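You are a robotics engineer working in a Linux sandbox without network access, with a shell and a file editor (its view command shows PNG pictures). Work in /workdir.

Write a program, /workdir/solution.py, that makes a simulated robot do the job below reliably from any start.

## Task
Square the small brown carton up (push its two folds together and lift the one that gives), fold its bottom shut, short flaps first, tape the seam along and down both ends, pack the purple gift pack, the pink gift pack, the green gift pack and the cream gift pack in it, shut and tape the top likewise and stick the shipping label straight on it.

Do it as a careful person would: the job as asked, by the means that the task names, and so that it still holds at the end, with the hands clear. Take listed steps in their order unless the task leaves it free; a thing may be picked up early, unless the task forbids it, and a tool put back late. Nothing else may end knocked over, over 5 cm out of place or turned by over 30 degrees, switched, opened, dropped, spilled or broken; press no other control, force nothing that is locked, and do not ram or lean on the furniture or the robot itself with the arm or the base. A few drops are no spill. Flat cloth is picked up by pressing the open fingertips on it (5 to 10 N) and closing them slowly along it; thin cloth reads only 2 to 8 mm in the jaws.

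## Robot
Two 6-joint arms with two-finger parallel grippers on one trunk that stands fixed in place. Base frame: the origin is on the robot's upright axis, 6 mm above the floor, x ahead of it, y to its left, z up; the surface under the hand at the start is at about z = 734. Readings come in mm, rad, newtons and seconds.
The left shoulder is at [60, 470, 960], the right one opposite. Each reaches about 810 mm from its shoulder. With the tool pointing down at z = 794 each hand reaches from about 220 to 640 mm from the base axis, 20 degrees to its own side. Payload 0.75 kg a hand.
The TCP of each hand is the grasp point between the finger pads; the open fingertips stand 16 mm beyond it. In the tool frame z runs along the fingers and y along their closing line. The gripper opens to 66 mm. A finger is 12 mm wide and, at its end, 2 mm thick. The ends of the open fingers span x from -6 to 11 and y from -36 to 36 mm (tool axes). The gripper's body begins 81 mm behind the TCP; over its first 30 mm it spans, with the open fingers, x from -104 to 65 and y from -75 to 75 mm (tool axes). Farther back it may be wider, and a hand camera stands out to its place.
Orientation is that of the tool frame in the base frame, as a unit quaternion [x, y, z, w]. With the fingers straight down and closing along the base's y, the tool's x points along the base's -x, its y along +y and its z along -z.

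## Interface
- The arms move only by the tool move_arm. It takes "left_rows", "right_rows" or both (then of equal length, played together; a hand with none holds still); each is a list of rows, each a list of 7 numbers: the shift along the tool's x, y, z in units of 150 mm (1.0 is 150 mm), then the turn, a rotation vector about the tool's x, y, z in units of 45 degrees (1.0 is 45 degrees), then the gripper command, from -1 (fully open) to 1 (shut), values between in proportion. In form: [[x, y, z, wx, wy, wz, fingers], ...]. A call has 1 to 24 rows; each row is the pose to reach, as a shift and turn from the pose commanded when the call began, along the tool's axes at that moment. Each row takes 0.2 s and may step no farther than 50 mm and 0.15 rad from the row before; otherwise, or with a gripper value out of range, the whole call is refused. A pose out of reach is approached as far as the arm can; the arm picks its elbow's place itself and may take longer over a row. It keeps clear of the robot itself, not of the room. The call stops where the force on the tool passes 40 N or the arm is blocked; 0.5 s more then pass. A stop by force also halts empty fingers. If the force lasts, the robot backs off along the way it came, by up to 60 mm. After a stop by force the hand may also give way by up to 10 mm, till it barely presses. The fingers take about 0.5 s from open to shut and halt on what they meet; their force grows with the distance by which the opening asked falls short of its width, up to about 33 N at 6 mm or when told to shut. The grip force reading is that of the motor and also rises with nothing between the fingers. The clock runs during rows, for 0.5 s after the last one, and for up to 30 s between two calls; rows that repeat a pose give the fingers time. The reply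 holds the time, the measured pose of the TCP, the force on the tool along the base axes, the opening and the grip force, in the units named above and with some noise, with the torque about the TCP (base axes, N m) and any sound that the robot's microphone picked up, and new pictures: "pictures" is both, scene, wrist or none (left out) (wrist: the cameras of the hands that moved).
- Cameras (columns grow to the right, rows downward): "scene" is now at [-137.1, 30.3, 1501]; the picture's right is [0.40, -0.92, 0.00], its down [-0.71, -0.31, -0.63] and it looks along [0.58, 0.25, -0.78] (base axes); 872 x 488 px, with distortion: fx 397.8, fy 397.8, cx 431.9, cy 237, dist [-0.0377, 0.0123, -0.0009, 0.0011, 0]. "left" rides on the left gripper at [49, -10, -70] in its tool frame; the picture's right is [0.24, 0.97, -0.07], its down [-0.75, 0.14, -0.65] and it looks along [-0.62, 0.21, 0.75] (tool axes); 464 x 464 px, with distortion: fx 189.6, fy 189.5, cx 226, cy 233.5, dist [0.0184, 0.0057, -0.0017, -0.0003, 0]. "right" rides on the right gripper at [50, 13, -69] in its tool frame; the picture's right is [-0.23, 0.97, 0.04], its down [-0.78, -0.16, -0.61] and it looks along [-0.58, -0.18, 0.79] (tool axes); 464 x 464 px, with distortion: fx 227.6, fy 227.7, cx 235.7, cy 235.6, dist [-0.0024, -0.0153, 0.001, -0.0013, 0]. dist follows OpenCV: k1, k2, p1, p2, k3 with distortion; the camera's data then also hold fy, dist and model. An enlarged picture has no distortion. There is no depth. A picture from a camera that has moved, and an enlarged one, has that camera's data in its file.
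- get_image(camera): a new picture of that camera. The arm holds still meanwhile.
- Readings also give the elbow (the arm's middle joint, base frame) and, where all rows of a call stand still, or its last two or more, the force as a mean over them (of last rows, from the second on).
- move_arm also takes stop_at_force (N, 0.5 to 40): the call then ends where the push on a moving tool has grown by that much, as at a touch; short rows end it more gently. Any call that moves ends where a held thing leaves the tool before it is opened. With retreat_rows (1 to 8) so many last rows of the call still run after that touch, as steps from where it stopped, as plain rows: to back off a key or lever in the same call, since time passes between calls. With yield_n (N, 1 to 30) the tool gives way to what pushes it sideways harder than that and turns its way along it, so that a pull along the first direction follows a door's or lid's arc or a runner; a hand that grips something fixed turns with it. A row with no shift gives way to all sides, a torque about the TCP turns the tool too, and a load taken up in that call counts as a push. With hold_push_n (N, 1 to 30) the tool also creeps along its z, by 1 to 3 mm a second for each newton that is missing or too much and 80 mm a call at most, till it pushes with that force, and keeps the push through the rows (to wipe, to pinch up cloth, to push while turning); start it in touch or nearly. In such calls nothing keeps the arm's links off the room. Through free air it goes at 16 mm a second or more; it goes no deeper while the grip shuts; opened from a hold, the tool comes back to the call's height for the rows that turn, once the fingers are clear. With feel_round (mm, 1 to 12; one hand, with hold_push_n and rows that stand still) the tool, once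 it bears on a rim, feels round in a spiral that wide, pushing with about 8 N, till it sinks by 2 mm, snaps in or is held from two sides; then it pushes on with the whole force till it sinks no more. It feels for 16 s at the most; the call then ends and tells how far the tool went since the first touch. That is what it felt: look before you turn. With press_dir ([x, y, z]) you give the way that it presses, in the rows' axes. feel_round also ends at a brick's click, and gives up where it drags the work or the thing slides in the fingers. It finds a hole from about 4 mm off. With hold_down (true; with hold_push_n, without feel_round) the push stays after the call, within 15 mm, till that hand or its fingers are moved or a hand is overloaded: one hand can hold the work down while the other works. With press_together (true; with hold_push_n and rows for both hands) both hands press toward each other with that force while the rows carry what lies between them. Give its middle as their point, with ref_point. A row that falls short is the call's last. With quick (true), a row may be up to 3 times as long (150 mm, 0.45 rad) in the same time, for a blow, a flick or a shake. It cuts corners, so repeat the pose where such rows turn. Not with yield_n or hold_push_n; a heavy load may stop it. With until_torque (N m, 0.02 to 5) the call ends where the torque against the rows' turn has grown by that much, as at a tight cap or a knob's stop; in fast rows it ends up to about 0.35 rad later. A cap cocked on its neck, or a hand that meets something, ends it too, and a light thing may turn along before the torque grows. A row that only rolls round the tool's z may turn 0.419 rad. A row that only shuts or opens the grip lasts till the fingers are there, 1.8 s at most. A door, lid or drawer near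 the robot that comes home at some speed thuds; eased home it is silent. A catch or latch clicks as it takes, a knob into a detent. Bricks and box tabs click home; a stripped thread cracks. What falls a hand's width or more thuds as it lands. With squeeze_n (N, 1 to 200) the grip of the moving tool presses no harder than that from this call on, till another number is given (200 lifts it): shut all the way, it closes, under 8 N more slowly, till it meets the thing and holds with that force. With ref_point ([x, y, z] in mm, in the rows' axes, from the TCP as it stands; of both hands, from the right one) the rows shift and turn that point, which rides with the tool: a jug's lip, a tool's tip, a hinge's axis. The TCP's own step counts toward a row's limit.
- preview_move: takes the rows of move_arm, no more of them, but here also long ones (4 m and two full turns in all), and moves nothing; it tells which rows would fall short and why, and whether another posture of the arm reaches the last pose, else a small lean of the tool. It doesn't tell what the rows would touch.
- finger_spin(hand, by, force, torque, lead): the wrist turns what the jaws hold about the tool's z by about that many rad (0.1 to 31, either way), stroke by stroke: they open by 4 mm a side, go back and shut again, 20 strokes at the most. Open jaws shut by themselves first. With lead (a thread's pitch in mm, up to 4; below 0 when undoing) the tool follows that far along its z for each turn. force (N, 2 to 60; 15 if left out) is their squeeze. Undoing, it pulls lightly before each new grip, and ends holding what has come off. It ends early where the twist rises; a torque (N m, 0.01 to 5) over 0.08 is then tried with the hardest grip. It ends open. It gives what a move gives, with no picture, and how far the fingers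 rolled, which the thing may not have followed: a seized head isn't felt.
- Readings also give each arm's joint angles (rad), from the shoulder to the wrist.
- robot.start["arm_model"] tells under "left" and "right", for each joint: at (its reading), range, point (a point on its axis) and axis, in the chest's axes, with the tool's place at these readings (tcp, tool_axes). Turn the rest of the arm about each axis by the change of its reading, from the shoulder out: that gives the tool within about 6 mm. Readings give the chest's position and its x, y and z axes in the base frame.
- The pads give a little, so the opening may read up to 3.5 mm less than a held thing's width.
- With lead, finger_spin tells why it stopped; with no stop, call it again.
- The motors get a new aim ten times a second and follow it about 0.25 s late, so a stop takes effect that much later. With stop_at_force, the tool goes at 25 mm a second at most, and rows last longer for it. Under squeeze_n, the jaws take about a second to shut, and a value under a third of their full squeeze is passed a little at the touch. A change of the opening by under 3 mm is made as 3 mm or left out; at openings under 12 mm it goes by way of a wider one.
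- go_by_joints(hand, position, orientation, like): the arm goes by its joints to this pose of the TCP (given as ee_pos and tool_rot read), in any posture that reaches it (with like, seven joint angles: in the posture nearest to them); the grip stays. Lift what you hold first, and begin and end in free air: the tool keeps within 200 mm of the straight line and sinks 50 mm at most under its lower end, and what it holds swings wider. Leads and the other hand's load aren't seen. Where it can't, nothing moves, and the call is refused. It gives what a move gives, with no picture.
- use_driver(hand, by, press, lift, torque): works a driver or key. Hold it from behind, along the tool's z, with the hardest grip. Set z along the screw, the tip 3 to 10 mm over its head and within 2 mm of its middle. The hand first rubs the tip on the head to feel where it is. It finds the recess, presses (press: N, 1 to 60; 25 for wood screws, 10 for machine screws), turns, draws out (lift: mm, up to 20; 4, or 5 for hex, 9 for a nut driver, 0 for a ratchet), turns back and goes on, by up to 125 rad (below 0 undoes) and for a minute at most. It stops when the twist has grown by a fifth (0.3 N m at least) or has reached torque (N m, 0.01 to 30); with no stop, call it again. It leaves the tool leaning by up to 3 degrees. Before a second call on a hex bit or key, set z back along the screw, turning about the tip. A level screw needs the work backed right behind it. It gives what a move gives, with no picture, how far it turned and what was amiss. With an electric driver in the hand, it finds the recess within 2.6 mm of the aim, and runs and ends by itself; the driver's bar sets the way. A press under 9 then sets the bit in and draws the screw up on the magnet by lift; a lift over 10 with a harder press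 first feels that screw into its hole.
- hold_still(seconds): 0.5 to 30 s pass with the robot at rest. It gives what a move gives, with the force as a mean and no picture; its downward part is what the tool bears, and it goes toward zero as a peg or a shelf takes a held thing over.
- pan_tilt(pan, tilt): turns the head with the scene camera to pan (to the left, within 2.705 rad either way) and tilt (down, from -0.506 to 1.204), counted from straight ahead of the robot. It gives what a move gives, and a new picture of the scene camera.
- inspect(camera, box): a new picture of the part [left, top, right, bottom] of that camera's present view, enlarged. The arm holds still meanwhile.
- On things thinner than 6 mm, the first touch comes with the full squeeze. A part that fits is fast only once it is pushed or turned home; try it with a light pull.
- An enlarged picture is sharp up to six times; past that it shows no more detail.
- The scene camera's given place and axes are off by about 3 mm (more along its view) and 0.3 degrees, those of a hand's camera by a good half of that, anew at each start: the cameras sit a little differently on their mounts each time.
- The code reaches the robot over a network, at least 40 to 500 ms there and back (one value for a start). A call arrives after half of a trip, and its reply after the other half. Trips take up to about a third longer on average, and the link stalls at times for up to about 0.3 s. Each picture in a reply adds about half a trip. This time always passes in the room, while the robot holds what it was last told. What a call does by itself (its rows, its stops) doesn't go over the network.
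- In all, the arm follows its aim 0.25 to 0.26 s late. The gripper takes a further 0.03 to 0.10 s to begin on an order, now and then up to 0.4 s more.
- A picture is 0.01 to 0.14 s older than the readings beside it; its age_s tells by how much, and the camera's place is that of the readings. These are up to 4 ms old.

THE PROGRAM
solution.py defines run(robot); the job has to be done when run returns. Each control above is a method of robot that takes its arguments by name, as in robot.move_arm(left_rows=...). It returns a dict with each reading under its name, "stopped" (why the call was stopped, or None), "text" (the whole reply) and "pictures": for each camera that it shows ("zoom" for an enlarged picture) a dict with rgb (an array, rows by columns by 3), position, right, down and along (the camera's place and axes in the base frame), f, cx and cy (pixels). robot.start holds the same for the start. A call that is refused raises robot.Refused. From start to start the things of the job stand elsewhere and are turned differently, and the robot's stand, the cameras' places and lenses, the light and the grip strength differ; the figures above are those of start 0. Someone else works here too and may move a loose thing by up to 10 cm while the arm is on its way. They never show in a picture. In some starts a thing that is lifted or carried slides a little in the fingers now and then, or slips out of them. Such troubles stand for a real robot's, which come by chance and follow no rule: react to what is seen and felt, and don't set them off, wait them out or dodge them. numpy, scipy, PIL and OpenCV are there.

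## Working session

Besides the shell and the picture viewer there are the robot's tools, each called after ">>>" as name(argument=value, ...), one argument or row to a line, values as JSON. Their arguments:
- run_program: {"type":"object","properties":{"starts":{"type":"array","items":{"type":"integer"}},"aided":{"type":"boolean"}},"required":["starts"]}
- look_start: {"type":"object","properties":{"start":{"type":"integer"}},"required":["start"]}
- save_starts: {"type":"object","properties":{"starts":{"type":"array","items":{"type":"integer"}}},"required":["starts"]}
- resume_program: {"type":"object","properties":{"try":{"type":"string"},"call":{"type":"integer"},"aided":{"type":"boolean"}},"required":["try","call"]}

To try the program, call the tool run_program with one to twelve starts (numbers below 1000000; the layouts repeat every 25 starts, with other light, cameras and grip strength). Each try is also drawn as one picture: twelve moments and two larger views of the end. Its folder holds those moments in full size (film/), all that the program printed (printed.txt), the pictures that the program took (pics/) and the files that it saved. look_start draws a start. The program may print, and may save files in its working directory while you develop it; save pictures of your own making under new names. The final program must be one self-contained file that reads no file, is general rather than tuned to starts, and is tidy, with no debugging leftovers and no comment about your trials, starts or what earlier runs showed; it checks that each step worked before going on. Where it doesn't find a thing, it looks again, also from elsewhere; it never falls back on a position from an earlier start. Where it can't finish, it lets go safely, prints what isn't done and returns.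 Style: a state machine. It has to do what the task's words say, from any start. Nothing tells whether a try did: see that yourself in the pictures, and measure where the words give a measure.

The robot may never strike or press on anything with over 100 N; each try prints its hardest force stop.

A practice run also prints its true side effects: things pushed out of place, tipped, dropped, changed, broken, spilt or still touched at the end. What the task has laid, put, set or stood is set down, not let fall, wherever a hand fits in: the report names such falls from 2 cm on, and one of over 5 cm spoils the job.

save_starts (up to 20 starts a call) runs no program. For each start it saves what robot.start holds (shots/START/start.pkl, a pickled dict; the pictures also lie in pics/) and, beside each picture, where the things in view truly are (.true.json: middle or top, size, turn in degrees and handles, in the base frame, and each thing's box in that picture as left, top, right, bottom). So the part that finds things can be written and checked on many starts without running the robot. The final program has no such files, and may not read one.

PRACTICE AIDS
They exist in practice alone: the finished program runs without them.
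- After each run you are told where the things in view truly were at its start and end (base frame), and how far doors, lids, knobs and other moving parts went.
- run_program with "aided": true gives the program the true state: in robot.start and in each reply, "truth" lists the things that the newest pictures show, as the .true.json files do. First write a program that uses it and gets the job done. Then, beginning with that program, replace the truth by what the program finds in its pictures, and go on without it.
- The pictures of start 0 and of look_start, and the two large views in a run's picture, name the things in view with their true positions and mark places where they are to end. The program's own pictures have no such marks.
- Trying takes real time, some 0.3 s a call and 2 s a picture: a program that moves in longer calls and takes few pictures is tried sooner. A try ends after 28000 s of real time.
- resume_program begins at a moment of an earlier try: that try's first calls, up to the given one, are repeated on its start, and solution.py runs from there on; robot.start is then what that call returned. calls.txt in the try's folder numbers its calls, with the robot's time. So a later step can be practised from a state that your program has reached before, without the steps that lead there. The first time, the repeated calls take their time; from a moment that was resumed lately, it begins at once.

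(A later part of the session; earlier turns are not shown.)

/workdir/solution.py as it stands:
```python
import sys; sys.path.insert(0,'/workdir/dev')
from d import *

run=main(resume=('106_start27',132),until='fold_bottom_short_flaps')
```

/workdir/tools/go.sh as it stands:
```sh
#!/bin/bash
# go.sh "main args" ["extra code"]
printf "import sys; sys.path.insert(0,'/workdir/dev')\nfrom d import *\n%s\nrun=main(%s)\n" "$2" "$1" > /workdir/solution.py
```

```bash
cd /workdir && cat src/g_job.py | sed -n 1,520p
```

```text
# ---------------------------------------------------------------- the job

class Job:
    """The state machine. A state does one step, checks it and gives the next state."""

    OPENING, SQUARING, BOTTOM_UP, UPRIGHT, LABELLING = (380, 90), (380, 10, 0), (395, -25, 65), (384, 14, 65), (384, 85, 100)
    SHEET = lattice(loop([(137, 122, 5), (137, -292, 5), (-137, -292, 5), (-137, 122, 5)]))
    OPENING_ROOM = np.concatenate([SHEET, lattice([box((-25, 15), (130, 175), (35, 35)), box((-30, 20), (-358, -300), (55, 55))])])
    LABEL_PLACE = Pose((0, -40, 0))
    SLOTS = {"purple": (52, 0, 13), "pink": (-8, 0, 8), "green": (61, 1, 15), "cream": (1, 1, 8)}
    TRIES = 5

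    def __init__(self, robot):
        self.rig = Rig(robot, self.obstacles)
        self.eyes = Eyes(self.rig)
        self.bench = Bench(self.eyes)
        self.left, self.right = self.rig.arms
        self.sides = ((self.left, 1), (self.right, -1))
        self.gun_home = self.gun_grip = self.label_grip = self.way_back = None
        self.push_height, self.gun_sag = 7.5, 0.0
        self.to_do = ["square the carton up", "shut and tape its bottom", *(f"pack the {c} gift pack" for c in self.SLOTS),
                      "shut and tape its top", "stick the label on"]
        self.state = self.again = self.survey
        self.failures = collections.Counter()

    def run(self):
        while self.state:
            self.step()
        if self.to_do:
            print("Not done: " + "; ".join(self.to_do) + ".")

    def step(self):
        """Run one state. After trouble, let go and take the job up at `self.again`."""
        state = self.again = self.state
        try:
            self.state = state()
        except (Trouble, ArithmeticError, LookupError, ValueError, cv2.error) as trouble:
            print(f"{state.__name__}: {trouble}")
            self.failures[state.__name__, len(self.to_do)] += 1
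            self.state = self.again if max(self.failures.values()) < self.TRIES else None
            self.let_go()

    def let_go(self):
        """Put back what the hands hold and draw them back, but for a hand that the next state needs as it is."""
        rig = self.rig
        busy = {self.take_gun: self.left, self.stick_label: self.right}.get(self.state)
        for arm in (arm for arm in (self.right, self.left) if arm is not busy):
            try:
                if arm.held and (arm.width > 15 or self.label_grip):
                    self.lay_gun_down() if arm.load else self.lay_back(arm)
                arm.held, arm.load = [], 0.0
                if arm.width > 0.8 or self.label_grip:
                    rig.fingers([arm], max(OPEN, opening(arm.width + 25)), squeeze_n=200)
                if arm.pose.p[2] < self.bench.table + 300:
                    rig.move({arm: arm.pose.shifted(25 * Z - 50 * arm.pose.R[:, 2])}, mm=10)
                rig.park(arm)
            except Trouble as trouble:
                print(f"letting go: {trouble}")
                self.failures["let_go", len(self.to_do)] += 1
                if max(self.failures.values()) < self.TRIES:
                    return self.let_go()
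                self.state = None

    def setbacks(self, *states):
        """How often these states have failed since something was last ticked off."""
        return sum(self.failures[state.__name__, len(self.to_do)] for state in states)

    def obstacles(self):
        return self.bench.obstacles()

    def station(self, place):
        """The carton as it is, moved to a place of work."""
        carton = self.bench.carton
        return replace(carton, frame=level(*place[:2], carton.frame.p[2], place[2]))

    def both(self, pose, *steps):
        """Ways for both hands, from a function of the hand's side (1 is left) and a step's numbers."""
        return {arm: [pose(side, *step) for step in steps] for arm, side in self.sides}

    def look(self, arm, camera, target):
        """A view of a target by a hand's camera, from a given place."""
        poses = [Pose.placing((50, 0, -70), camera, aim(target - camera, x=Z) @ turn(Z, roll) @ turn(Y, tilt))
                 for tilt in (8, 20, 35, 50) for roll in range(0, 360, 45)]
        self.rig.fingers([arm], OPEN)
        self.rig.begin(arm, *([pose] for pose in poses if self.rig.clearance(arm, [pose], self.obstacles(), arm.width).min() > 25))
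        return self.eyes.wrist(arm)

    def drag(self, frame, there, middle, spread, check):
        """Slide the carton from one frame to another, under two fingertips on either side of its point `middle`."""
        rig = self.rig

        def way(side, nearer):
            axes = aim(-Z * cos(10) - side * Y * sin(10), x=-X)
            return [frame.toward(there, part) @ Pose.placing(TIP, middle + vec(-nearer, side * spread, height), axes)
                    for part, height in ((0, 60), (0, 15), (0, -12), (0.5, -12), (1, -12), (1, 60))]

        rig.fingers(rig.arms, SHUT)
        ways = {arm: rig.begin(arm, *(way(side, nearer) for nearer in (0, 30, 60, 85)), ample=0.04) for arm, side in self.sides}
        check()
        rig.move({arm: way[1] for arm, way in ways.items()})
        rig.move({arm: way[2:-1] for arm, way in ways.items()}, mm=7)
        lag = np.mean([arm.goal.p - arm.pose.p for arm in rig.arms], axis=0) * (X + Y)
        rig.move({arm: arm.goal.shifted(lag) for arm in rig.arms}, mm=7, onward=True)
        rig.move({arm: way[-1] for arm, way in ways.items()})

    def check_unmoved(self):
        before = self.bench.carton.frame
        if self.bench.see_carton().frame.gap(before)[0] > 4:
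            raise Trouble("the carton has been moved")

    def check_pinch(self, *arms):
        if not all(1 < arm.width < 5 for arm in arms):
            raise Trouble("a flap is not between the fingers")

    # ------------------------------------------------------------ getting ready

    def survey(self):
        bench = self.bench
        for arm in self.rig.arms:
            self.rig.move({arm: arm.pose.shifted(Z * max(0.0, 950 - arm.pose.p[2]))}, grip=OPEN)
            self.rig.park(arm)
        bench.table = bench.USUAL_HEIGHT
        bench.white = white_tone(self.eyes.scene(Eyes.AHEAD), bench.table)
        bench.see_all(measure_table=True)
        return self.calibrate_arms

    def calibrate_arms(self):
        """Each hand looks at the things from four sides, which tells where it truly is."""
        rig, bench = self.rig, self.bench
        self.again = self.survey
        shots = []
        for arm, side in ((self.left, 1), (self.right, -1)):
            own = []
            for bearing, slant, roll in ((60, 35, 180), (100, 35, 90), (75, 45, 0), (35, 35, -80)):
                ahead = turn(Z, -side * bearing)[:, 0]
                axes = aim(ahead * sin(slant) - Z * cos(slant), x=ahead) @ turn(Z, side * roll)
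                camera = bench.carton.frame.p - 370 * axes[:, 2]
                rig.begin(arm, *([Pose.placing((50, 0, -70), camera + back * unit(arm.shoulder - camera), axes @ turn(Y, 25))]
                                 for back in (0, 50, 100, -50)))
                own.append((arm.motors, rig.call("get_image", camera=arm.side)["pictures"][arm.side], arm.finger_blocks()))
            rig.park(arm)
            arm.camera_offset = camera_offset(arm, [View(picture, arm.forward(q).inverse()) for q, picture, _ in own])
            shots += [(arm, q, View(picture, Pose(arm.forward(q).R @ arm.camera_offset), fingers)) for q, picture, fingers in own]
        things = [*bench.carton.blocks(), *bench.pack_blocks(), *moved(bench.gun, Gun.SHAPE),
                  *moved(bench.label, [*Label.EDGE, Label.FEEDER])]
        zeros, shift, share = calibrate(shots, things)
        before = bench.base
        bench.see_flat_carton()
        if share < 0.5 - 0.03 * sum(self.failures.values()) or bench.base.gap(before)[0] > 3:
            raise Trouble("the hands' pictures do not agree with the scene")
        for arm, zero in zeros.items():
            arm.zero = zero
        bench.base, self.eyes.shift = bench.base.shifted(shift), shift
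        bench.table += shift[2]
        return self.clear_packs

    def clear_packs(self):
        """Move aside any pack that would cramp the work on the carton, or lie out of sight behind it."""
        bench = self.bench
        bench.see_all()
        upright = Carton(level(*self.UPRIGHT[:2], bench.table + Carton.LID, self.UPRIGHT[2]), upper=(0, 0, -28, -28)).blocks()
        for colour, top in sorted(bench.packs.items(), key=lambda pack: pack[1].p[1]):
            pack = moved(top, Pack.shape(bench.pack_size))
            cramping = distances(self.opening_place() @ self.OPENING_ROOM, pack).min() < 6 or distances(lattice(pack), upright).min() < 90
            if cramping or self.eyes.wide.sees(lattice(pack), upright).mean() < 0.6:
                self.move_aside(colour)
        return self.place_carton

    def move_aside(self, colour):
        bench = self.bench
        self.take_pack(colour)
        top = bench.packs.pop(colour)
        way = [top.inverse() @ pose for pose in self.way_back]
        room = np.concatenate([lattice(Pack.shape(bench.pack_size * (1.2, 3, 1))), way[-1] @ self.left.points(66)])
        liked = level(400, 440, top.p[2], top.yaw + wrapped(90 - top.yaw))
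        bench.packs[colour] = there = bench.roomiest(liked, [liked.shifted(by) for by in grid(140, 70, 10)], room)
        self.way_back = [there @ pose for pose in way]
        self.let_go()
        bench.see_pack(colour)
        if bench.packs[colour].gap(there)[0] > 30:
            raise Trouble(f"the {colour} gift pack did not get out of the way")

    def opening_place(self, allowed=lambda frame: True):
        """The place for the flat carton where the hands have most room beside its folds."""
        liked = level(*self.OPENING, self.bench.table)
        frames = [liked.shifted(by).turned(Z, yaw) for by in grid(30, 80, 10) for yaw in range(-4, 13, 4)]
        return self.bench.roomiest(liked, [self.bench.base, *filter(allowed, frames)], self.OPENING_ROOM)

    # ------------------------------------------------------------ squaring the carton up

    def place_carton(self):
        """Slide the flat carton to its place, in stages if the straight way is barred."""
        bench, sheet = self.bench, self.SHEET
        for last in (False, False, False, True):
            base, neighbours = bench.base, bench.neighbours()
            least = min(5, distances(base @ sheet, neighbours).min())
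            there = self.opening_place(lambda frame: distances(base.toward(frame, 0.5) @ sheet, neighbours).min() >= least)
            slack = 40 if last else 20 if distances(base @ self.OPENING_ROOM, neighbours).min() > 7 else 6
            if np.abs(there @ sheet - base @ sheet).max() < slack:
                return self.open_carton
            self.again = self.clear_packs
            self.drag(base, there, (-35, -85, 10), 160, self.check_flat_carton)
            self.rig.park(self.left, self.right)
            bench.see_all()
        raise Trouble("the carton does not slide with the hands")

    def check_flat_carton(self):
        bench = self.bench
        seen, share = slide([self.eyes.close(bench.carton.blocks())], Carton.lying(Pose(), bench.gape).blocks(), bench.base)
        if share < 0.35 or seen.gap(bench.base)[0] > 4:
            raise Trouble("the carton has been moved")

    def open_carton(self):
        """Push the right fold, at the height of its crease, against the left hand, and lift it as it gives."""
        rig, bench, left, right = self.rig, self.bench, self.left, self.right
        self.again = self.check_opened
        along = bench.base.R[:, 1]

        def tip(side, at, lean):
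            return Pose.placing((2, -2 * side, 16), at, aim(-Z * cos(lean) - side * along * sin(lean), y=along))

        def beside(side, height):
            return tip(side, bench.base @ (-5, 219 * side - 86, height), 23 + 5 * side)

        def edge():
            return right.pose @ (2, 2, 16)

        for arm, way in self.both(beside, (90,), (0,)).items():
            rig.begin(arm, way)
        rig.move(self.both(beside, (50,)), grip=SHUT)
        self.check_flat_carton()
        rig.move(self.both(beside, (18,)), mm=12)
        for arm in (left, right):
            if not rig.touch(arm, -40 * Z) or abs((arm.pose @ TIP)[2] - bench.table) > 9:
                raise Trouble("a fingertip did not come down on the bench")
        ajar = max(0.0, bench.gape - 4)
        start = edge() + Z * (self.push_height + Carton.SHORT * sin(ajar))
        rig.play({left: [left.command.shifted(-4 * Z)]})
        rig.move({right: [tip(-1, start - 5 * along, 24), tip(-1, start + 2 * along - 2 * Z, 24)]}, mm=3)
        for _ in range(17):
            if -right.force @ along < 11:
                rig.play({right: [right.command.shifted(3 * along + 0.4 * Z * (start - edge()))]})
        if not 12 < (edge() - start) @ along < 42:
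            self.push_height -= 1.0
            raise Trouble("the hands did not meet the folds")
        crease, radius, arc = edge() + Carton.SHORT * (along * cos(ajar) - Z * sin(ajar)) - 6 * Z, Carton.SHORT - 8, []
        rig.play({right: [right.command.shifted((Z + 0.4 * along) * lift) for lift in (8, 16, 22, 26)]})
        for angle in np.linspace(10 + ajar, 74, 9):
            spoke = Z * sin(angle) - along * cos(angle)
            arc.append(tip(-1, crease + radius * spoke, 24))
            rig.play({right: right.commands(arc[-1:])})
            radius += np.clip((right.force @ spoke - np.interp(angle, (18, 42), (20, 10))) / 3, -3, 4)
            if np.linalg.norm(edge() - crease) > Carton.SHORT + 8 or -right.force @ along > 34:
                self.push_height += 1.0
                break
        down = arc[:1:-1] if len(arc) > 6 else arc[::-1]
        rig.move({right: [*down, down[-1].shifted(10 * Z - 45 * along), down[-1].shifted(90 * Z - 60 * along)]}, mm=20)
        rig.move({left: left.pose.shifted(100 * Z + 20 * along)})
        return self.check_opened

    def check_opened(self):
        self.rig.park(self.left, self.right)
        self.bench.see_lying_carton()
        self.again = self.clear_packs
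        if self.bench.carton.corner < 12:
            raise Trouble("the carton has not opened")
        return self.stand_carton

    def stand_carton(self):
        """Pinch the raised fold, and roll the carton onto its top flaps."""
        rig, bench, right = self.rig, self.bench, self.right
        self.again = self.check_opened
        across, along = bench.base.R.T[:2]
        corner = bench.carton.corner
        low = bench.base @ (0, 120, Carton.CARD)
        raised = low - Carton.LONG * along + Carton.SHORT * (Z * sin(corner) - along * cos(corner))

        def fork(at, slope, deep, over=0):
            ahead, up = along * cos(slope) - Z * sin(slope), along * sin(slope) + Z * cos(slope)
            return Pose.placing(TIP, at + deep * ahead + over * up - 20 * across, aim(ahead * cos(20) + across * sin(20), y=up))

        def sheet(roll, slope, lift):
            middle = low - 205 * cos(slope) * along + Z * (lift + 205 * sin(slope) + 133 * sin(roll) * cos(slope))
            return Pose(middle, turn(across, -slope) @ aim(Z * sin(roll) - across * cos(roll), y=along))

        grip = sheet(0, 20, 0).inverse() @ fork(low, 20, -368)
        rolling = [sheet(*step) @ grip for step in ((0, 20, 0), (20, 14, 12), (45, 8, 15), (70, 3, 15), (90, 0, 15), (90, 0, -5))]
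        for slope in (28, 35, 42, 48, 55):
            entry = [fork(raised, slope, -60, 5), fork(raised, slope, 0, 10), fork(raised, slope, 30, slope / 2.7), rolling[0]]
            if rig.clearance(right, entry, bench.neighbours(), 66).min() > 6:
                break
        rig.fingers([right], OPEN)
        rig.begin(right, entry + rolling)
        rig.move({right: entry}, mm=15)
        rig.fingers([right], SHUT)
        if not 4 < right.width < 16:
            raise Trouble("the fold is not between the fingers")
        self.again = self.check_standing
        bench.carton = Carton(sheet(90, 0, 0).shifted(-20 * across), 25.0)
        rig.move({right: rolling[1:]}, mm=10, rad=0.08)
        rig.move({right: rolling[-1].shifted(5 * Z)}, mm=0.5, ease=OPEN)
        rig.move({right: right.pose.shifted(30 * Z - 90 * along)}, mm=10)
        return self.check_standing

    def check_standing(self):
        self.again = self.check_opened
        self.rig.park(self.left, self.right)
        self.bench.see_carton(reach=64)
        return self.square_carton

    def square_carton(self):
        """With a short flap in each hand, bend the corners past square and back."""
        rig, bench = self.rig, self.bench
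        self.again = self.check_standing
        carton, there = bench.carton, self.station(self.SQUARING)
        steps = [*[(0, carton.corner, out) for out in (110, 95, 55, 67)], (0.5, max(60, carton.corner), 67),
                 (1, 95, 67), (1, 136, 67), (1, 96, 67), (1, 96, 53)]
        rig.fingers(rig.arms, opening(min(40, 97 * sin(carton.corner))))
        ways = {arm: rig.begin(arm, *([Carton(carton.frame.toward(there.frame, part), corner).pinch(arm.side, -12, out, facing, lean)
                                       for part, corner, out in steps] for lean in (0, 8, -8, 16, -16)), ample=0.04)
                for arm, facing in self.sides}
        self.check_unmoved()
        rig.move({arm: way[1] for arm, way in ways.items()})
        rig.move({arm: way[2] for arm, way in ways.items()}, mm=8)
        rig.fingers(rig.arms, SHUT)
        self.check_pinch(*rig.arms)
        bench.carton = replace(there, corner=80.0)
        for part in (slice(3, 7), slice(7, 8), slice(8, 9)):
            rig.move({arm: way[part] for arm, way in ways.items()}, mm=12, rad=0.09)
        self.check_pinch(*rig.arms)
        rig.fingers(rig.arms, opening(40))
        bench.see_carton(Carton(there.frame))
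        return self.fold_bottom_short_flaps

    # ------------------------------------------------------------ folding

    def fold_bottom_short_flaps(self):
        """Push both short flaps right in against the walls, so that they spring back no higher than level."""
        rig, carton = self.rig, self.bench.carton
        self.again = self.turn_carton

        def pad(side, fold, width=4.0, out=None):
            tilt = np.interp(fold, (0, 90, 100, 120, 140, 160), (0, -30, -30, -12, 0, 8))
            return carton.pad("left" if side > 0 else "right", fold, out or np.interp(fold, (90, 150), (57, 50)),
                              3 - 24 * side, side, tilt, -side * min(fold, 140) / 7, width)

        if max(carton.upper[:2]) > 25:
            carton = self.carry(self.SQUARING)
            rig.fingers(rig.arms, opening(40))
            for arm, way in self.both(pad, (-10, 40, 120), (100, 40)).items():
                rig.begin(arm, way)
        self.bench.carton = carton.folded({0: 90, 1: 90})
        rig.move(self.both(pad, *[(fold, 40) for fold in range(-10, 101, 10)]), mm=8)
        rig.move(self.both(pad, (110, 20), (120,)), mm=4, ease=SHUT)
        rig.move(self.both(pad, (130,), (143,), (156,), (168,), (175,)), mm=6)
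        for _ in range(6):
            if (self.right.force - self.left.force) @ Y < 44:
                rig.play({arm: [arm.command.shifted(3 * side * Y)] for arm, side in self.sides})
        rig.move(self.both(pad, (140,), (115,), (90,), (30, 4, 130)))
        return self.turn_carton

    def carry(self, place):
        """Take the carton to a place of work by a long flap, and look at it there."""
        rig, left, carton, there = self.rig, self.left, self.bench.carton, self.station(place)

        def pinch(part, out, facing, lean):
            return replace(carton, frame=carton.frame.toward(there.frame, part)).pinch("back", 30, out, facing, lean, max(0, carton.upper[3]))

        rig.fingers([left], opening(40))
        way = rig.begin(left, *([pinch(*step, facing, lean) for step in ((0, 130), (0, 50), (0.5, 52), (1, 50), (1, 130))]
                                for lean in (-30, -22, -38) for facing in (1, -1)), ample=0.04)
        rig.move({left: way[1]}, mm=15)
        rig.fingers([left], SHUT)
        self.check_pinch(left)
        self.bench.carton = there
        rig.move({left: way[2:4]}, mm=12, rad=0.08)
        rig.fingers([left], opening(40))
        rig.move({left: [way[4], way[4].shifted(150 * Y)]})
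        if abs(wrapped(self.bench.see_carton(loose=(0, 1)).frame.yaw - there.frame.yaw)) > 8:
            raise Trouble("the carton did not turn with the hand")
        return self.bench.carton

    def turn_carton(self):
        """Turn the carton so that each hand faces a long flap, and the head sees how the short ones stand."""
        self.rig.park(self.left, self.right)
        if max(self.bench.see_carton(loose=(2, 3, 0, 1)).upper[2:]) < 25:
            carton = self.carry(self.BOTTOM_UP)
            self.again = self.fold_bottom_short_flaps
            if min(carton.upper[:2]) < 82 or abs(carton.corner - 90) > 6:
                raise Trouble("the short flaps do not stay down")
        self.tick("square the carton up")
        return self.fold_bottom_long_flaps

    def fold_bottom_long_flaps(self):
        """Each hand folds a long flap with one finger while the other backs the wall."""
        rig, left, right, carton = self.rig, self.left, self.right, self.bench.carton
        self.again = self.turn_carton
        outward = carton.frame.R[:, 0]
        rig.fingers(rig.arms, OPEN)
        ways = {}
        for arm, side, sign in ((left, "back", 1), (right, "front", -1)):
            options = [[carton.fork(side, fold, 52, 0, facing, swing=swing) for fold in (-10, 0, 15, 30, 45, 60, 75, 90, 96)]
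                       for swing in (0, 12, -12) for facing in (1, -1)]
            ways[arm] = rig.begin(arm, *([way[0].shifted(50 * sign * outward + 15 * Z), *way] for way in options))
        rig.move({arm: way[1] for arm, way in ways.items()}, mm=15)
        self.bench.carton = carton.folded({2: 30, 3: 30})
        rig.move({arm: way[2:] for arm, way in ways.items()}, mm=5)
        rig.press(right, 14)
        rig.move({left: [ways[left][5], ways[left][5].shifted(90 * outward + 60 * Z)]}, mm=20)
        self.bench.see_carton(carton.folded({2: 90, 3: 45}), loose=(3,))
        return self.hold_lid

    def fold_top_short_flaps(self):
        """Push the far short flap so far in that it stays down; the left hand holds the near one down on the packs."""
        rig, left, right = self.rig, self.left, self.right
        carton = self.bench.see_carton(loose=(2, 3, 0, 1))
        outward = carton.frame.R[:, 0]
        if carton.upper[2] > -15:
            return self.fold_top_long_flap if carton.upper[2] > 25 else self.spread_flaps

        def pad(side, fold, out=None):
            out = out or np.interp(fold, (96, 150), (57, 50))
            if side > 0:
                return carton.pad("left", fold, out, -25, -1, -15 if fold < 100 else 3, 10)
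            return carton.pad("right", fold, out, np.interp(fold, (110, 150), (-5, 24)), -1, np.interp(fold, (140, 160), (0, 8)), 20)

        rig.fingers(rig.arms, SHUT, squeeze_n=200)
        for arm, way in self.both(pad, (-12, 115), (-18, 60), (96,)).items():
            rig.begin(arm, way)
        rig.move(self.both(pad, (-18, 60)), mm=15)
        self.bench.carton = carton.folded({0: 50, 1: 80})
        rig.move(self.both(pad, *[(fold,) for fold in range(0, 97, 12)]), mm=8)
        rig.move({left: pad(1, 104), right: pad(-1, 120)}, mm=4)
        rig.press(left, 14)
        rig.move({right: [pad(-1, fold) for fold in (130, 145, 160, 172)]}, mm=6)
        rig.move({right: [*(pad(-1, fold) for fold in (140, 115, 90)), pad(-1, 30, 110), pad(-1, 30, 130).shifted(-160 * outward)]})
        carton = self.bench.see_carton(carton.folded({0: 106, 1: 90}), loose=(1,))
        if carton.upper[1] < 78:
            raise Trouble("the far short flap does not stay down")
        rig.move({left: [carton.pad("left", fold, 74, -25, -1, 5, 10).turned(Z, -30) for fold in (88, 100)]}, mm=5)
        rig.press(left, 14)
        return self.fold_top_long_flap

    def fold_top_long_flap(self):
        """The right hand folds its long flap over the short ones, which frees the left hand."""
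        rig, left, right, carton = self.rig, self.left, self.right, self.bench.carton
        self.again = self.fold_top_short_flaps
        outward = carton.frame.R[:, 0]
        way = [carton.fork("front", fold, np.interp(fold, (0, 60), (64, 52)), -25, -1, 27) for fold in (-40, -20, *range(0, 91, 15), 96)]
        rig.fingers([right], OPEN)
        rig.begin(right, [way[0].shifted(30 * (Z - outward)), *way])
        rig.move({right: way[0]}, mm=15)
        self.bench.carton = carton.folded({2: 15})
        rig.move({right: way[1:]}, mm=5)
        rig.press(right, 14)
        if left.pose.gap(carton.frame)[0] < 200:
            rig.move({left: [left.pose.shifted(130 * Z + 20 * outward), left.pose.shifted(140 * Z + 200 * outward)]}, mm=20)
        self.bench.see_carton(carton.folded({0: 90, 1: 90, 2: 90}), loose=(3,))
        return self.hold_lid

    def hold_lid(self):
        """The left hand folds its long flap and takes over the other one too."""
        rig, left, right, carton = self.rig, self.left, self.right, self.bench.carton
        self.again = self.check_tape
        outward = carton.frame.R[:, 0]
        steps = [(fold, 69, 55) for fold in np.linspace(min(38, carton.upper[3] - 12), 78, 6)]
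        way = [carton.poke(fold, out, 30, slope) for fold, out, slope in (*steps, (84, 80, 60), (86, 100, 65), (93, 100, 65))]
        rig.fingers([left], SHUT)
        rig.begin(left, [way[0].shifted(50 * outward + 30 * Z), *way])
        rig.move({left: way[0]}, mm=15)
        rig.move({left: way[1:]}, mm=6)
        rig.press(left, 20)
        if right.pose.gap(carton.frame)[0] < 200:
            rig.move({right: right.pose.shifted(80 * Z - 120 * outward)})
        rig.park(right)
        if min(self.bench.see_carton(replace(carton, upper=(90,) * 4), loose=() if carton.tape else (2, 3)).upper[2:]) < 82:
            raise Trouble("the long flaps are not down")
        return self.take_gun

    # ------------------------------------------------------------ taping

    def gun_way(self, gun):
        """The hand's way down to the lying gun and up with it, and the joints at both ends.

        Lifted level, the gun would turn in the fingers; so it is first rolled up on its roller's rim."""
        outward = unit((gun @ Gun.HANDLE - self.right.shoulder) * (X + Y))
        for lean, swing in itertools.product(range(2, 15, 2), (0, 20, 40, 60, 80, -25, -50)):
            hand = (gun @ Gun.GRIP).turned(outward, lean, gun @ Gun.HANDLE)
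            way = [hand.shifted(gun.R @ by) for by in ((-8, 0, 70), (-8, 0, 4), (0, 0, 0))]
            way += [gun.turned(Z, -swing * part) @ Gun.GRIP.turned(X, roll, Gun.RIM).shifted(lift * Z)
                    for part, roll, lift in ((0.2, 28, 0), (0.5, 52, 0), (1, 58, 120))]
            first, last = (self.right.postures(pose)[1] for pose in (way[0], way[-1]))
            if self.right.leeway(way, first) > 0.03:
                return way, first, last
        raise Trouble("the tape gun's place is out of reach")

    def grasp_gun(self):
        rig, bench, right = self.rig, self.bench, self.right
        rig.fingers([right], opening(50))
        bench.see_gun()
        rig.travel(right, self.gun_way(bench.gun)[1])
        gun = bench.still_there(right, Gun.SHAPE, bench.gun)
        way = self.gun_way(gun)[0]
        rig.move({right: way[1:3]}, mm=10)
        rig.settle({right: way[2]})
        rig.fingers([right], SHUT)
        if abs(right.width - 24) > 6:
            raise Trouble("the gun's handle is not between the fingers")
        self.gun_home, self.gun_grip, bench.gun = self.gun_home or gun, Gun.GRIP, None
        right.held = [solid for droop in (0, 28) for solid in moved(Gun.GRIP.turned(Y, -droop).inverse(), Gun.BULK)]
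        right.load = 4.0
        rig.move({right: way[3:]}, mm=12, rad=0.08)

    def take_gun(self):
        """Bring the gun beside the carton, and measure how it sits in the hand and where the head sees its tape.

        Where tape did not stick before, the next pass runs a little to one side."""
        right = self.right
        self.bench.see_carton()
```

```bash
cd /workdir && cat src/g_job.py | sed -n 520,860p
```

```text
        self.bench.see_carton()
        self.grasp_gun()
        self.rig.travel(right, right.postures(self.gun_hand(138, -150, 35, 80))[1])
        gun, share = find_held([self.eyes.wrist(right)], Gun.SHAPE, right.pose @ Gun.GRIP.inverse(), Gun.HANDLE, (4, 1, 4, 4, 10, 5))
        if share < 0.4 or (gun @ Gun.GRIP).gap(right.pose)[1] > 0.1 + 0.06 * self.setbacks(self.take_gun):
            raise Trouble("the tape gun sits askew in the hand")
        aside, plainness = find_band(self.eyes.close(moved(gun, Gun.BULK)), gun)
        aside = aside * (plainness > 0.2) + (0, 5, -5)[self.setbacks(self.lay_tape, self.check_tape) % 3]
        self.gun_grip = (gun @ Pose(aside * Z)).inverse() @ right.pose
        return self.lay_tape

    def gun_hand(self, x, y, z, slope, twist=0.0):
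        """The hand with the gun's roller at a place in the seam's frame, and the handle at a slope.

        Twisted against the handle, the jaws give like a spring, which presses the roller on evenly."""
        gun = self.bench.carton.seam @ Pose.placing(Gun.ROLLER, (x, y, z), aim(-Y, x=X * cos(slope) - Z * sin(slope)))
        return gun @ self.gun_grip.turned(Z, -twist, Gun.HANDLE)

    def roll(self, *steps, mm=4.0, onward=True):
        """Take the gun through these steps; gives what was heard."""
        self.rig.heard = ""
        way = [self.gun_hand(*step).shifted(self.gun_sag * Z) for step in steps]
        self.rig.move({self.right: way}, mm=mm, rad=min(0.08, mm / 100), onward=onward)
        return self.rig.heard

    def roller_height(self, hand):
        return (self.bench.carton.seam.inverse() @ hand @ self.gun_grip.inverse() @ Gun.ROLLER)[2]

    def lay_tape(self):
        """Roll the tape up the far end, along the seam and down the near end, and tip the gun to cut it.

        The weaker the grip, the more twist it takes. How far the lid pries the jaws open tells the roller's true height."""
        rig, left, right = self.rig, self.left, self.right
        self.again, self.gun_sag, handle = self.take_gun, 0.0, right.width
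        least = np.interp(right.squeeze, (21, 33), (19, 7)) + 2 * self.setbacks(self.check_tape)
        for twist in (least, least + 5):
            self.roll((162, -60, 6, 86), (160, 0, -34, 85), (158, 0, -60, 82), mm=12, onward=False)
            self.gun_sag = self.roller_height(right.goal) - self.roller_height(right.pose)
            self.roll((124, 3, -58, 81), (120, 4, -56, 81, twist))
            if "rip" in self.roll((120, 2, -32, 77, twist), (120, 1, -10, 66, twist)):
                break
            self.roll((165, 0, -14, 80), (165, -60, 30, 85), mm=12)
        else:
            raise Trouble("the tape did not take")
        self.roll((118, -3, -4, 52, 4 + twist / 2), (106, -6, -12, 45, 8), (50, -6, -11, 45, 8))
        aside = self.bench.carton.poke(90, 36, 0, 65)
        rig.move({left: [left.pose.shifted(15 * Z), aside.shifted(15 * Z), aside.shifted(-3 * Z)]}, mm=8)
        rig.press(left, 20)
        self.roll((-40, -6, -9, 45, 8), (-100, -4, -7, 39, 7))
        higher = 8 - 7.6 * (right.width - handle) - self.roller_height(right.pose)
        self.gun_sag -= higher
        self.roll((-120, 0, -6, 37, 5), (-138, 0, -6, 34), (-150, 0, -4, 32))
        self.gun_sag = self.roller_height(right.goal) - self.roller_height(right.pose) - higher
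        self.roll((-128, 0, -14, 33), (-122, 0, -13, 35, -twist - 3))
        self.roll((-122, 0, -54, 35, -twist - 3))
        for slope in (45, 52, 59):
            if "snap" in self.roll((-122, 0, -56, slope, -twist)):
                break
        self.roll((-160, 0, -50, 48, 2 - twist), (-178, 0, 10, 48, 2 - twist), mm=6)
        self.roll((-185, -30, 45, 60), (-100, -200, 60, 75), mm=12)
        return self.put_gun_back

    def lay_gun_down(self):
        rig, right = self.rig, self.right
        way, _, joints = self.gun_way(self.gun_home)
        rig.travel(right, joints)
        rig.move({right: way[:1:-1]}, mm=10, rad=0.08)
        right.held, right.load = [], 0.0
        rig.fingers([right], opening(40))
        rig.move({right: [way[1], way[0].shifted(40 * Z)]}, mm=20)
        self.bench.gun = self.gun_home

    def put_gun_back(self):
        self.again = self.check_gun_back
        self.lay_gun_down()
        self.rig.move({self.left: [self.left.pose.shifted(40 * Z), self.left.pose.shifted(150 * (Y + Z))]})
        return self.check_gun_back

    def check_gun_back(self):
        self.rig.park(self.left, self.right)
        self.bench.see_gun()
        shift, angle = self.bench.gun.gap(self.gun_home)
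        if shift > 35 or angle > 0.35:
            self.grasp_gun()
            raise Trouble("the tape gun was not back in its place")
        return self.check_tape

    def check_tape(self):
        """The tape has to cover the whole seam and reach well down both ends."""
        bench = self.bench
        view, down = self.eyes.close(bench.carton.blocks()), range(12, 38, 5)
        taped = find_carton([view], replace(bench.carton, upper=(90,) * 4, tape=(0, 0)), 24, ())
        sprung = find_carton([view], replace(bench.carton, upper=(90, 90, 50, 50), tape=()), 24, (2, 3, 3))
        carton = bench.see_carton(max(taped, sprung, key=lambda found: found[1])[0])
        seam = find_tape(view, carton.seam, range(-110, 111, 5)).all(1)
        if seam.mean() < 0.25:
            self.again = self.fold_top_short_flaps if carton.lower else self.turn_carton
            raise Trouble("no tape holds the long flaps down")
        carton = bench.see_carton(replace(carton, upper=(90,) * 4, tape=(0, 0)))
        near, far = (carton.seam @ Pose(123.5 * way * X, aim(way * X, x=-Z)) for way in (-1, 1))
        near = find_tape(view, near, down).any(1)
        far = find_tape(self.look(self.right, far @ (-90, -30, 110), far @ (25, 0, 0)), far, down).any(1)
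        self.rig.park(self.right)
        self.again = self.hold_lid
        if seam.mean() < 0.92 or min(near.mean(), far.mean()) < 0.8:
            raise Trouble(f"tape covers {seam.mean():.0%} of the seam, {near.mean():.0%} and {far.mean():.0%} of the ends")
        self.tick("shut and tape its top" if carton.lower else "shut and tape its bottom")
        return self.clear_feeder if carton.lower else self.flip_carton

    # ------------------------------------------------------------ packing

    def flip_carton(self):
        """Hold the carton between both hands' tips and roll it over."""
        rig, bench = self.rig, self.bench
        carton = bench.see_carton()
        self.again = self.check_flipped

        def tip(side, out, lift, roll, frame=carton.frame):
            ahead = -side * X * cos(10) - Z * sin(10)
            axes = turn(ahead, -side * (roll + 55)) @ aim(ahead, x=Z)
            return frame @ Pose.placing(TIP, (side * (89 + out), 0, lift - 27), axes)

        bulk = [tip(side, out, -28, 180, Pose()) @ self.left.points(0) for side in (1, -1) for out in (-10, 20)]
        bulk.append(lattice([box((-89, 89), (-124, 124), (-120, -120))]))
        there = bench.roomiest(carton.frame, [carton.frame.shifted(by) for by in grid(40, 50, 10)], np.concatenate(bulk))
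        over = [(-17, 0, 0), *[(-17, 78, roll) for roll in range(0, 181, 45)], (-17, 30, 180, there), (-17, -31, 180, there)]
        rig.fingers(rig.arms, SHUT)
        for arm, way in self.both(tip, (50, 60, 0), *over).items():
            rig.begin(arm, way)
        rig.move(self.both(tip, (12, 0, 0)), mm=20)
        rig.settle({self.left: tip(1, 12, 0, 0), self.right: tip(-1, 12, 0, 0)}, 3)
        rig.move(self.both(tip, *over), mm=10, rad=0.1)
        bench.carton = replace(carton, frame=there)
        rig.move(self.both(tip, (15, -28, 180, there), (50, 100, 180, there)), mm=10)
        return self.check_flipped

    def check_flipped(self):
        bench = self.bench
        self.again = self.flip_carton
        frame = bench.carton.frame
        self.rig.park(self.left, self.right)
        bench.see_carton(Carton(level(*frame.p[:2], bench.table + Carton.LID, frame.yaw), 180 - bench.carton.corner, lower=90.0))
        return self.spread_flaps

    def spread_flaps(self):
        """Bend both long flaps outward to make room for the hand, and bring the carton within its reach."""
        rig = self.rig
        carton, there = self.bench.see_carton(loose=(2, 3)), self.station(self.UPRIGHT)
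        rig.fingers(rig.arms, opening(45))
        ways = {}
        for arm, side, fold in ((self.left, "back", carton.upper[3]), (self.right, "front", carton.upper[2])):
            steps = [(0, fold, 125), (0, fold, 50), *[(k / 4, fold - (65 + fold) * k / 4, 50) for k in (1, 2, 3, 4)],
                     (1, -49, 50), (1, -32, 50), (1, -32, 125)]
            ways[arm] = rig.begin(arm, *([replace(carton, frame=carton.frame.toward(there.frame, part)).pinch(side, 0, out, facing, lean, bend)
                                          for part, bend, out in steps] for lean in (0, -10, 10, -20, 20) for facing in (1, -1)))
        rig.move({arm: way[1] for arm, way in ways.items()}, mm=15)
        rig.fingers(rig.arms, SHUT)
        self.check_pinch(*rig.arms)
        self.bench.carton = there.folded({2: -28, 3: -28})
        rig.move({arm: way[2:-1] for arm, way in ways.items()}, mm=6)
        rig.fingers(rig.arms, OPEN)
        rig.move({arm: way[-1] for arm, way in ways.items()}, mm=15)
        rig.park(*rig.arms)
        if max(self.bench.see_carton(loose=(2, 3)).upper[2:]) > -18:
            raise Trouble("the long flaps do not stay spread")
        return self.pack_gift if self.bench.packs else self.fold_top_short_flaps

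    def pack_grasp(self, top):
        """The best way to take a pack: the hand in the pack's frame, and its way down."""
        bench, left, height = self.bench, self.left, self.bench.pack_size[2]
        near = [Rig.PLATFORM, *bench.carton.blocks()]
        options = []
        for frame in (f for f in (top, top.turned(Z, 180)) if f.R[1, 0] > -0.3):
            for lean, roll in itertools.product(range(12, 43, 6), range(-21, 28, 3)):
                grip = Pose.placing(TIP, (-14, 0, 9 - height), aim(-Z * cos(lean) - X * sin(lean), x=X))
                hand = (frame @ grip).turned(frame.R[:, 0], -roll, frame @ grip @ TIP)
                hand = hand.shifted(Z * max(0, 33 * abs(sin(roll)) - 6) - frame.R[:, 1] * roll / 9)
                stretch = np.linalg.norm(hand @ (0, 0, -left.HAND) + 50 * Z - left.shoulder)
                room = self.rig.clearance(left, [hand, hand.shifted(50 * Z)], near, 66).min()
                liked = np.interp(top.p[0], (480, 560), (0, 6))
                cost = abs(roll - liked) + lean / 2 + 3 * max(0, 12 - room) + 5 * max(0, stretch - 592)
                options.append((cost, grip, [hand.shifted(50 * Z), hand]))
        return min(options, key=lambda option: option[0])[1:]

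    def take_pack(self, colour):
        """Lift a pack off the bench; gives the hand in the pack's frame."""
        rig, bench, left = self.rig, self.bench, self.left
        shape, width = Pack.shape(bench.pack_size), bench.pack_size[1]
        bench.see_pack(colour)
        rig.fingers([left], OPEN)
        rig.begin(left, self.pack_grasp(bench.packs[colour])[1])
        grip, self.way_back = self.pack_grasp(bench.still_there(left, shape, bench.packs[colour]))
        rig.move({left: self.way_back}, mm=8)
        rig.fingers([left], SHUT, squeeze_n=14)
        if not width - 6 < left.width < width + 12:
            raise Trouble(f"the {colour} gift pack is not between the fingers")
        left.held = moved(grip.inverse(), shape)
        rig.move({left: self.way_back[0].shifted(20 * unit(left.shoulder - left.pose.p))}, mm=10)
        return grip

    def pack_gift(self):
        """Take the next pack and lay it in the carton."""
        rig, bench, left = self.rig, self.bench, self.left
        colour = next(c for c in self.SLOTS if c in bench.packs)
        along, layer, roll = self.SLOTS[colour]
        _, width, height = bench.pack_size
        shape = Pack.shape(bench.pack_size)
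        carton = bench.see_carton()
        grip = self.take_pack(colour)

        def hand(y, z, tilt=0.0):
            return carton.frame @ Pose((0, y, z + width / 2 * sin(tilt)), turn(X, tilt)) @ grip

        rest = (layer + 1) * height - 45
        above = hand(0.55 * along, height + 145).turned(carton.frame.R[:, 1], 15)
        rig.travel(left, left.postures(above)[0])
        self.check_unmoved()
        rig.move({left: hand(0.55 * along, height + 65)}, mm=20)
        expected = left.pose @ grip.inverse()
        seen, share = find_held([self.eyes.wrist(left).unprinted(expected.p)], shape, expected, grip.p, (6, 1, 4, 2, 10, 2))
        if share > 0.4:
            grip = Pose(seen.inverse() @ left.pose.p, grip.R)
        rig.move({left: [hand(0.55 * along, height + 65), hand(along, rest + 45, roll), hand(along, rest, roll)]}, mm=8)
        rig.settle({left: hand(along, rest, roll)}, 3)
        if left.width < width - 6:
            raise Trouble(f"the {colour} gift pack has slipped out")
        left.held = []
        rig.fingers([left], max(OPEN, opening(left.width + 9)))
        rig.move({left: [hand(along, rest + 45, roll), hand(0.55 * along, height + 100)]}, mm=15)
        laid = carton.frame @ Pose((0, along, rest))
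        share = slide([self.eyes.wrist(left).unprinted(laid.p)], shape, laid, (12, 7, 4, 3))[1]
        rig.move({left: above})
        rig.park(left)
        if share < 0.3 and bench.pack_in(self.eyes.scene(), colour):
            raise Trouble(f"the {colour} gift pack does not lie in the carton")
        del bench.packs[colour]
        self.tick(f"pack the {colour} gift pack")
        return self.pack_gift if bench.packs else self.fold_top_short_flaps

    def lay_back(self, arm):
        if arm.pose.gap(self.bench.carton.frame)[0] < 140:
            self.rig.move({arm: arm.pose.shifted(Z * (self.bench.table + 220 - arm.pose.p[2]))}, mm=15)
        self.rig.move({arm: self.rig.begin(arm, self.way_back)}, mm=8)

    # ------------------------------------------------------------ labelling

    def clear_feeder(self):
        """Slide the carton away from the label's feeder."""
        carton, there = self.bench.see_carton(), self.station(self.LABELLING)
        self.drag(carton.seam, there.seam, (0, 0, 0), 72, self.check_unmoved)
        self.bench.carton = there
        self.rig.park(self.left, self.right)
        if vec(*self.bench.see_carton().frame.gap(there.frame)) @ (1, 100) > 50:
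            raise Trouble("the carton did not slide with the hands")
        return self.take_label

    def take_label(self):
        """Pinch the end of the label that stands out from its feeder, as flatly as there is room for, and peel it off."""
        rig, bench, right = self.rig, self.bench, self.right
        bench.see_label()
        near = [*bench.carton.blocks(), *moved(bench.gun, Gun.BULK)]

        def way(label, slope, grip):
            hand = label @ Pose.placing(TIP, (15 - Label.LENGTH / 2, 0, -3), turn(Y, slope) @ grip)
            return [hand @ Pose((0, 0, -45)), hand, hand.shifted(Z * (50 + 100 * sin(slope)))]

        for slope, swing in sorted(itertools.product(range(20, 70, 5), (0, 15, -15, 30)), key=lambda pair: 3 * pair[0] + abs(pair[1])):
            grip = aim(turn(Z, swing)[:, 0], y=-Z)
            poses = way(bench.label, slope, grip)
            joints = right.postures(poses[0])[0]
            if rig.clearance(right, poses, near, 24).min() > 8 and right.leeway(poses, joints) > 0.12:
                break
        rig.fingers([right], opening(24), squeeze_n=200)
        rig.travel(right, joints)
        poses = way(bench.still_there(right, [*Label.EDGE, Label.FEEDER], bench.label, rise=3), slope, grip)
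        rig.move({right: poses[1]}, mm=8)
        rig.settle({right: poses[1]})
        rig.fingers([right], SHUT)
        right.held = [box((-70, 70), (-30, 30), (0, 125))]
        rig.move({right: poses[2]}, mm=8)
        rig.park(right)
        if label_stands_out(self.eyes.close(moved(bench.label, Label.EDGE)), bench.label) > 0.5:
            raise Trouble("the label is still on its feeder")
        self.label_grip, self.way_back = Pose(R=grip), poses[:0:-1]
        return self.stick_label

    def stick_label(self):
        """Lay the label down from its free end on, beside the tape, and wipe it on."""
        rig, left, right = self.rig, self.left, self.right
        place = self.bench.see_carton().seam @ self.LABEL_PLACE

        def hand(slope, lift=0.0, back=0.0):
            at = (57 - 99 * cos(slope) - back, 0, 3 + lift + 99 * sin(slope))
            return place @ Pose.placing(TIP, at, turn(Y, 36) @ self.label_grip.R)

        def finger(x, lift):
            return place @ Pose.placing((-4, 0, 16), (x, 0, lift), aim(-Y * sin(50) - Z * cos(50), x=Z))

        rig.begin(right, [hand(45, 80), hand(0)])
        self.check_unmoved()
        rig.move({right: hand(45, 25)}, mm=20)
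        self.again, right.held = self.check_label, []
        rig.move({right: [hand(slope) for slope in (45, 30, 15, 0)]}, mm=5)
        rig.begin(left, [finger(35, 60), finger(35, 0)])
        rig.move({left: [finger(35, 15), finger(35, -8)]}, mm=6, grip=SHUT)
        rig.move({right: hand(0, 4)}, mm=1, ease=opening(10))
        rig.move({right: [hand(0, 8, 30), hand(0, 60, 80)]}, mm=5)
        rig.park(right)
        rig.move({left: [finger(*step) for step in ((-54, -8), (-54, 15), (0, 15), (0, -8), (54, -8), (54, 60))]}, mm=6)
        rig.park(left)
        return self.check_label

    def check_label(self):
        """The label has to lie wholly on the lid, and straight."""
        carton = self.bench.see_carton()
        label, share = find_stuck_label(self.eyes.close(carton.blocks()[:4]), carton.seam @ self.LABEL_PLACE)
        if share < 0.5:
            self.again = self.take_label
            raise Trouble("the label is not on the carton")
        label = carton.seam.inverse() @ label
        if abs(label.yaw) < 8 and abs(label.p[1]) + Label.WIDTH / 2 < Carton.SHORT / 2 + 5:
            self.tick("stick the label on")
        return None

    def tick(self, item):
        if item in self.to_do:
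            self.to_do.remove(item)


def run(robot):
    Job(robot).run()
```

```bash
cd /workdir && cat dev/d.py && tools/go.sh "" && cat solution.py
```

```text
"""harness for the real program: logs calls, pictures, fits and pickles the job at each state"""
import sys,time,copyreg,traceback; sys.path.insert(0,'/workdir/dev')
import h
from h import *
class Tap:
    def __init__(s,robot,n=0):
        s.r=robot; s.start=robot.start; s.Refused=robot.Refused; s.n=n; s.T={}; s.new={}; s.job=None; s.full=open('full.txt','w',buffering=1); os.makedirs('my',exist_ok=True); s.peak=0; s.pics=True
    def __reduce__(s): return (int,())
    def __getattr__(s,name):
        def f(**k):
            fr=[x for x in traceback.extract_stack() if x.filename.endswith('g_job.py')]
            r=getattr(s.r,name)(**k); s.n+=1; arms=s.job.rig.arms
            if 'left_ee_pos' in r:
                for a in arms: a.read(r); s.peak=max(s.peak,np.linalg.norm(a.force))
            if r.get('pictures'): s.new={t['name']:t for t in r.get('truth') or []}; s.T.update(s.new)
            for n,c in r.get('pictures',{}).items() if s.pics else ():
                Image.fromarray(c['rgb']).save(f'my/{s.n:03d}_{n}.png',compress_level=1)
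                json.dump({**{a:(b.tolist() if hasattr(b,'tolist') else b) for a,b in c.items() if a!='rgb'},'shift':s.job.eyes.shift.tolist(),'state':getattr(s.job.state,'__name__',''),'arms':{a.side:dict(p=a.reading.p.tolist(),R=a.reading.R.tolist(),q=a.joints.tolist(),w=a.width,off=a.camera_offset.tolist()) for a in arms},'truth':s.new},open(f'my/{s.n:03d}_{n}.json','w'))
            print(f"#{s.n} L{fr[-1].lineno if fr else 0} {name}",*[f"{a.side[0]} p{I(a.pose.p)} F{I(a.force)} w{a.width} s{a.squeeze:.0f} q{I(np.degrees(a.joints))}" for a in arms if a.side+'_rows' in k or k.get('hand')==a.side],file=s.full)
            if name not in('inspect','get_image'):
                ex=[l[:160] for l in r['text'].split('\n') if not l.startswith(('time_s','left_','right_','chest','head pan','left joints allow','right joints allow','stops so far'))]
                if ex:
                    print('   !!',ex,file=s.full); ex=[l for l in ex if 'as much as was asked' not in l and not re.fullmatch('heard:( rip,?| snap,?)+',l)]
                    if ex: print(f'   #{s.n} L{fr[-1].lineno if fr else 0} !!',*[re.sub(r'\(the readings.*|; the commanded.*|, approached as far as the arm can','',l) for l in ex])
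            if name=='go_by_joints': print(f'   #{s.n} swing')
            return r
        return f
NOTE=[]
def watch(tap):
    def wrap(name,fmt):
        f=getattr(h,name); f=getattr(f,'inner',f)
        def g(*a,**k):
            r=f(*a,**k)
            try: NOTE.append(f'#{tap.n}'+fmt(r,*a))
            except Exception as e: NOTE.append(f'#{tap.n}{name}?{type(e).__name__}')
            return r
        g.inner=f; setattr(h,name,g)
    def near(F):
        c=[(np.linalg.norm(F@o-vec(*t['centre'])),F@o-t['centre']) for n,t in tap.new.items() if 'centre' in t and 'goal' not in n for o in [vec(-37,-10,0) if 'gun' in n else vec(0,0,-t['size'][2]/2) if 'pack' in n else vec(0,0,0)]]
        c=[x for x in c if x[0]<60]
        return I(min(c,key=lambda x:x[0])[1]) if c else ''
    def cart(r,*a):
        o=f'C{r[1]:.2f} '+cstr(r[0])
        if 'small brown carton' in tap.new:
            t=truecarton(tap.new,r[0]); e=np.abs(np.r_[r[0].frame.p-t.frame.p,2*wrapped(r[0].frame.yaw-t.frame.yaw),r[0].corner-t.corner,(vec(*r[0].upper)-t.upper)*.7])
            o=f'C{r[1]:.2f}'+(I(r[0].upper) if a[3] else '')+(f'th{t.corner:.0f}' if abs(t.corner-90)>4 else '')+(' ERR '+cstr(r[0],t) if e.max()>9 else '')
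        return o
    def held(r,views,shape,frame,pivot,*a):
        d=frame.inverse()@r[0]; o=f'H{r[1]:.2f}{I(d@pivot-pivot)}{I(np.degrees(rotvec(d.R)))}'
        if len(shape)>1 and 'red tape gun' in tap.new: o+='rollerErr'+I(r[0]@Gun.ROLLER-truegun(tap.new['red tape gun'],r[0])@(Gun.ROLLER+(37,10,0)))
        return o+(near(r[0]) if len(shape)==1 else '')
    wrap('find_tape',lambda r,*a:'T'+''.join('.<>#'[a+2*b] for a,b in r).replace('#####','='))
    wrap('label_stands_out',lambda r,*a:f'X{r:.2f}'); wrap('find_stuck_label',lambda r,v,p:f'X{r[1]:.2f}{I((p.inverse()@r[0]).p)}yaw{(p.inverse()@r[0]).yaw:.1f}')
    wrap('find_band',lambda r,*a:f'B{r[0]},{r[1]:.2f}'); wrap('find_carton',cart); wrap('find_held',held)
    wrap('slide',lambda r,*a:f'S{r[1]:.2f}'+near(r[0]))
    wrap('find_lying_carton',lambda r,*a:f'Ly{r[2]:.2f} th{r[1]:.0f}'+near(r[0]))
    wrap('calibrate',lambda r,*a:f'cal{r[2]:.2f} '+' '.join(str(np.degrees(z)).replace('  ',' ') for z in r[0].values())+I(r[1]))
    for n in('find_flat_carton','find_pack','find_gun','find_label'): wrap(n,lambda r,*a,n=n:f'{n[5]}{r[0]:.2f}')
def states(run):
    Job.check_bottom_short_flaps=Job.fold_top_flaps=Job.survey
    return pickle.load(open(sorted(glob.glob(f'/workdir/runs/{run}*/job.pkl'))[0],'rb'))
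def main(resume=None,until=None,hook=None):
    def run(robot):
        sys.stdout=open('out.txt','w',buffering=1); tap=Tap(robot,resume[1] if resume else 0); log={}
        if resume:
            log={k:v for k,v in states(resume[0]).items() if k<=tap.n}; job=pickle.loads(log[tap.n]); job.rig.robot=tap
        else: job=Job(tap)
        tap.job=job; watch(tap); job.bench.__dict__.setdefault('gape',2.0)
        try:
            if hook: hook(job)
            while True:
                w=job.eyes.wide
                if w: job.eyes.wide=copy.copy(w); job.eyes.wide.tones=None
                log[tap.n]=pickle.dumps(job); job.eyes.wide=w; pickle.dump(log,open('job.pkl','wb'))
                if not job.state or job.state.__name__==until or sum(job.failures.values())>getattr(job,'most',6): break
                n,name,t0=tap.n,job.state.__name__,time.process_time(); tap.peak=0; NOTE.clear()
                try: job.step()
                finally: print(f'@{n} {name} F{tap.peak:.0f} {time.process_time()-t0:.0f}s',*NOTE)
            print(f'@{tap.n} END',job.to_do[:1])
        except Exception: print(traceback.format_exc()[-900:])
    return run
def wristview(p):
    """the view that Eyes.wrist gave for a logged picture"""
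    c=loadpic(p); side=p[:-4].split('_')[-1]; A=c['arms'][side]; arm=Arm(side,pickle.load(open('/workdir/shots/0/start.pkl','rb'))); arm.motors=np.array(A['q']); arm.width=A['w']
    return View(c,arm.pose@Pose(A['off'])@Pose(A['p'],A['R']).inverse(),arm.finger_blocks()),c,arm
import sys; sys.path.insert(0,'/workdir/dev')
from d import *

run=main()
```

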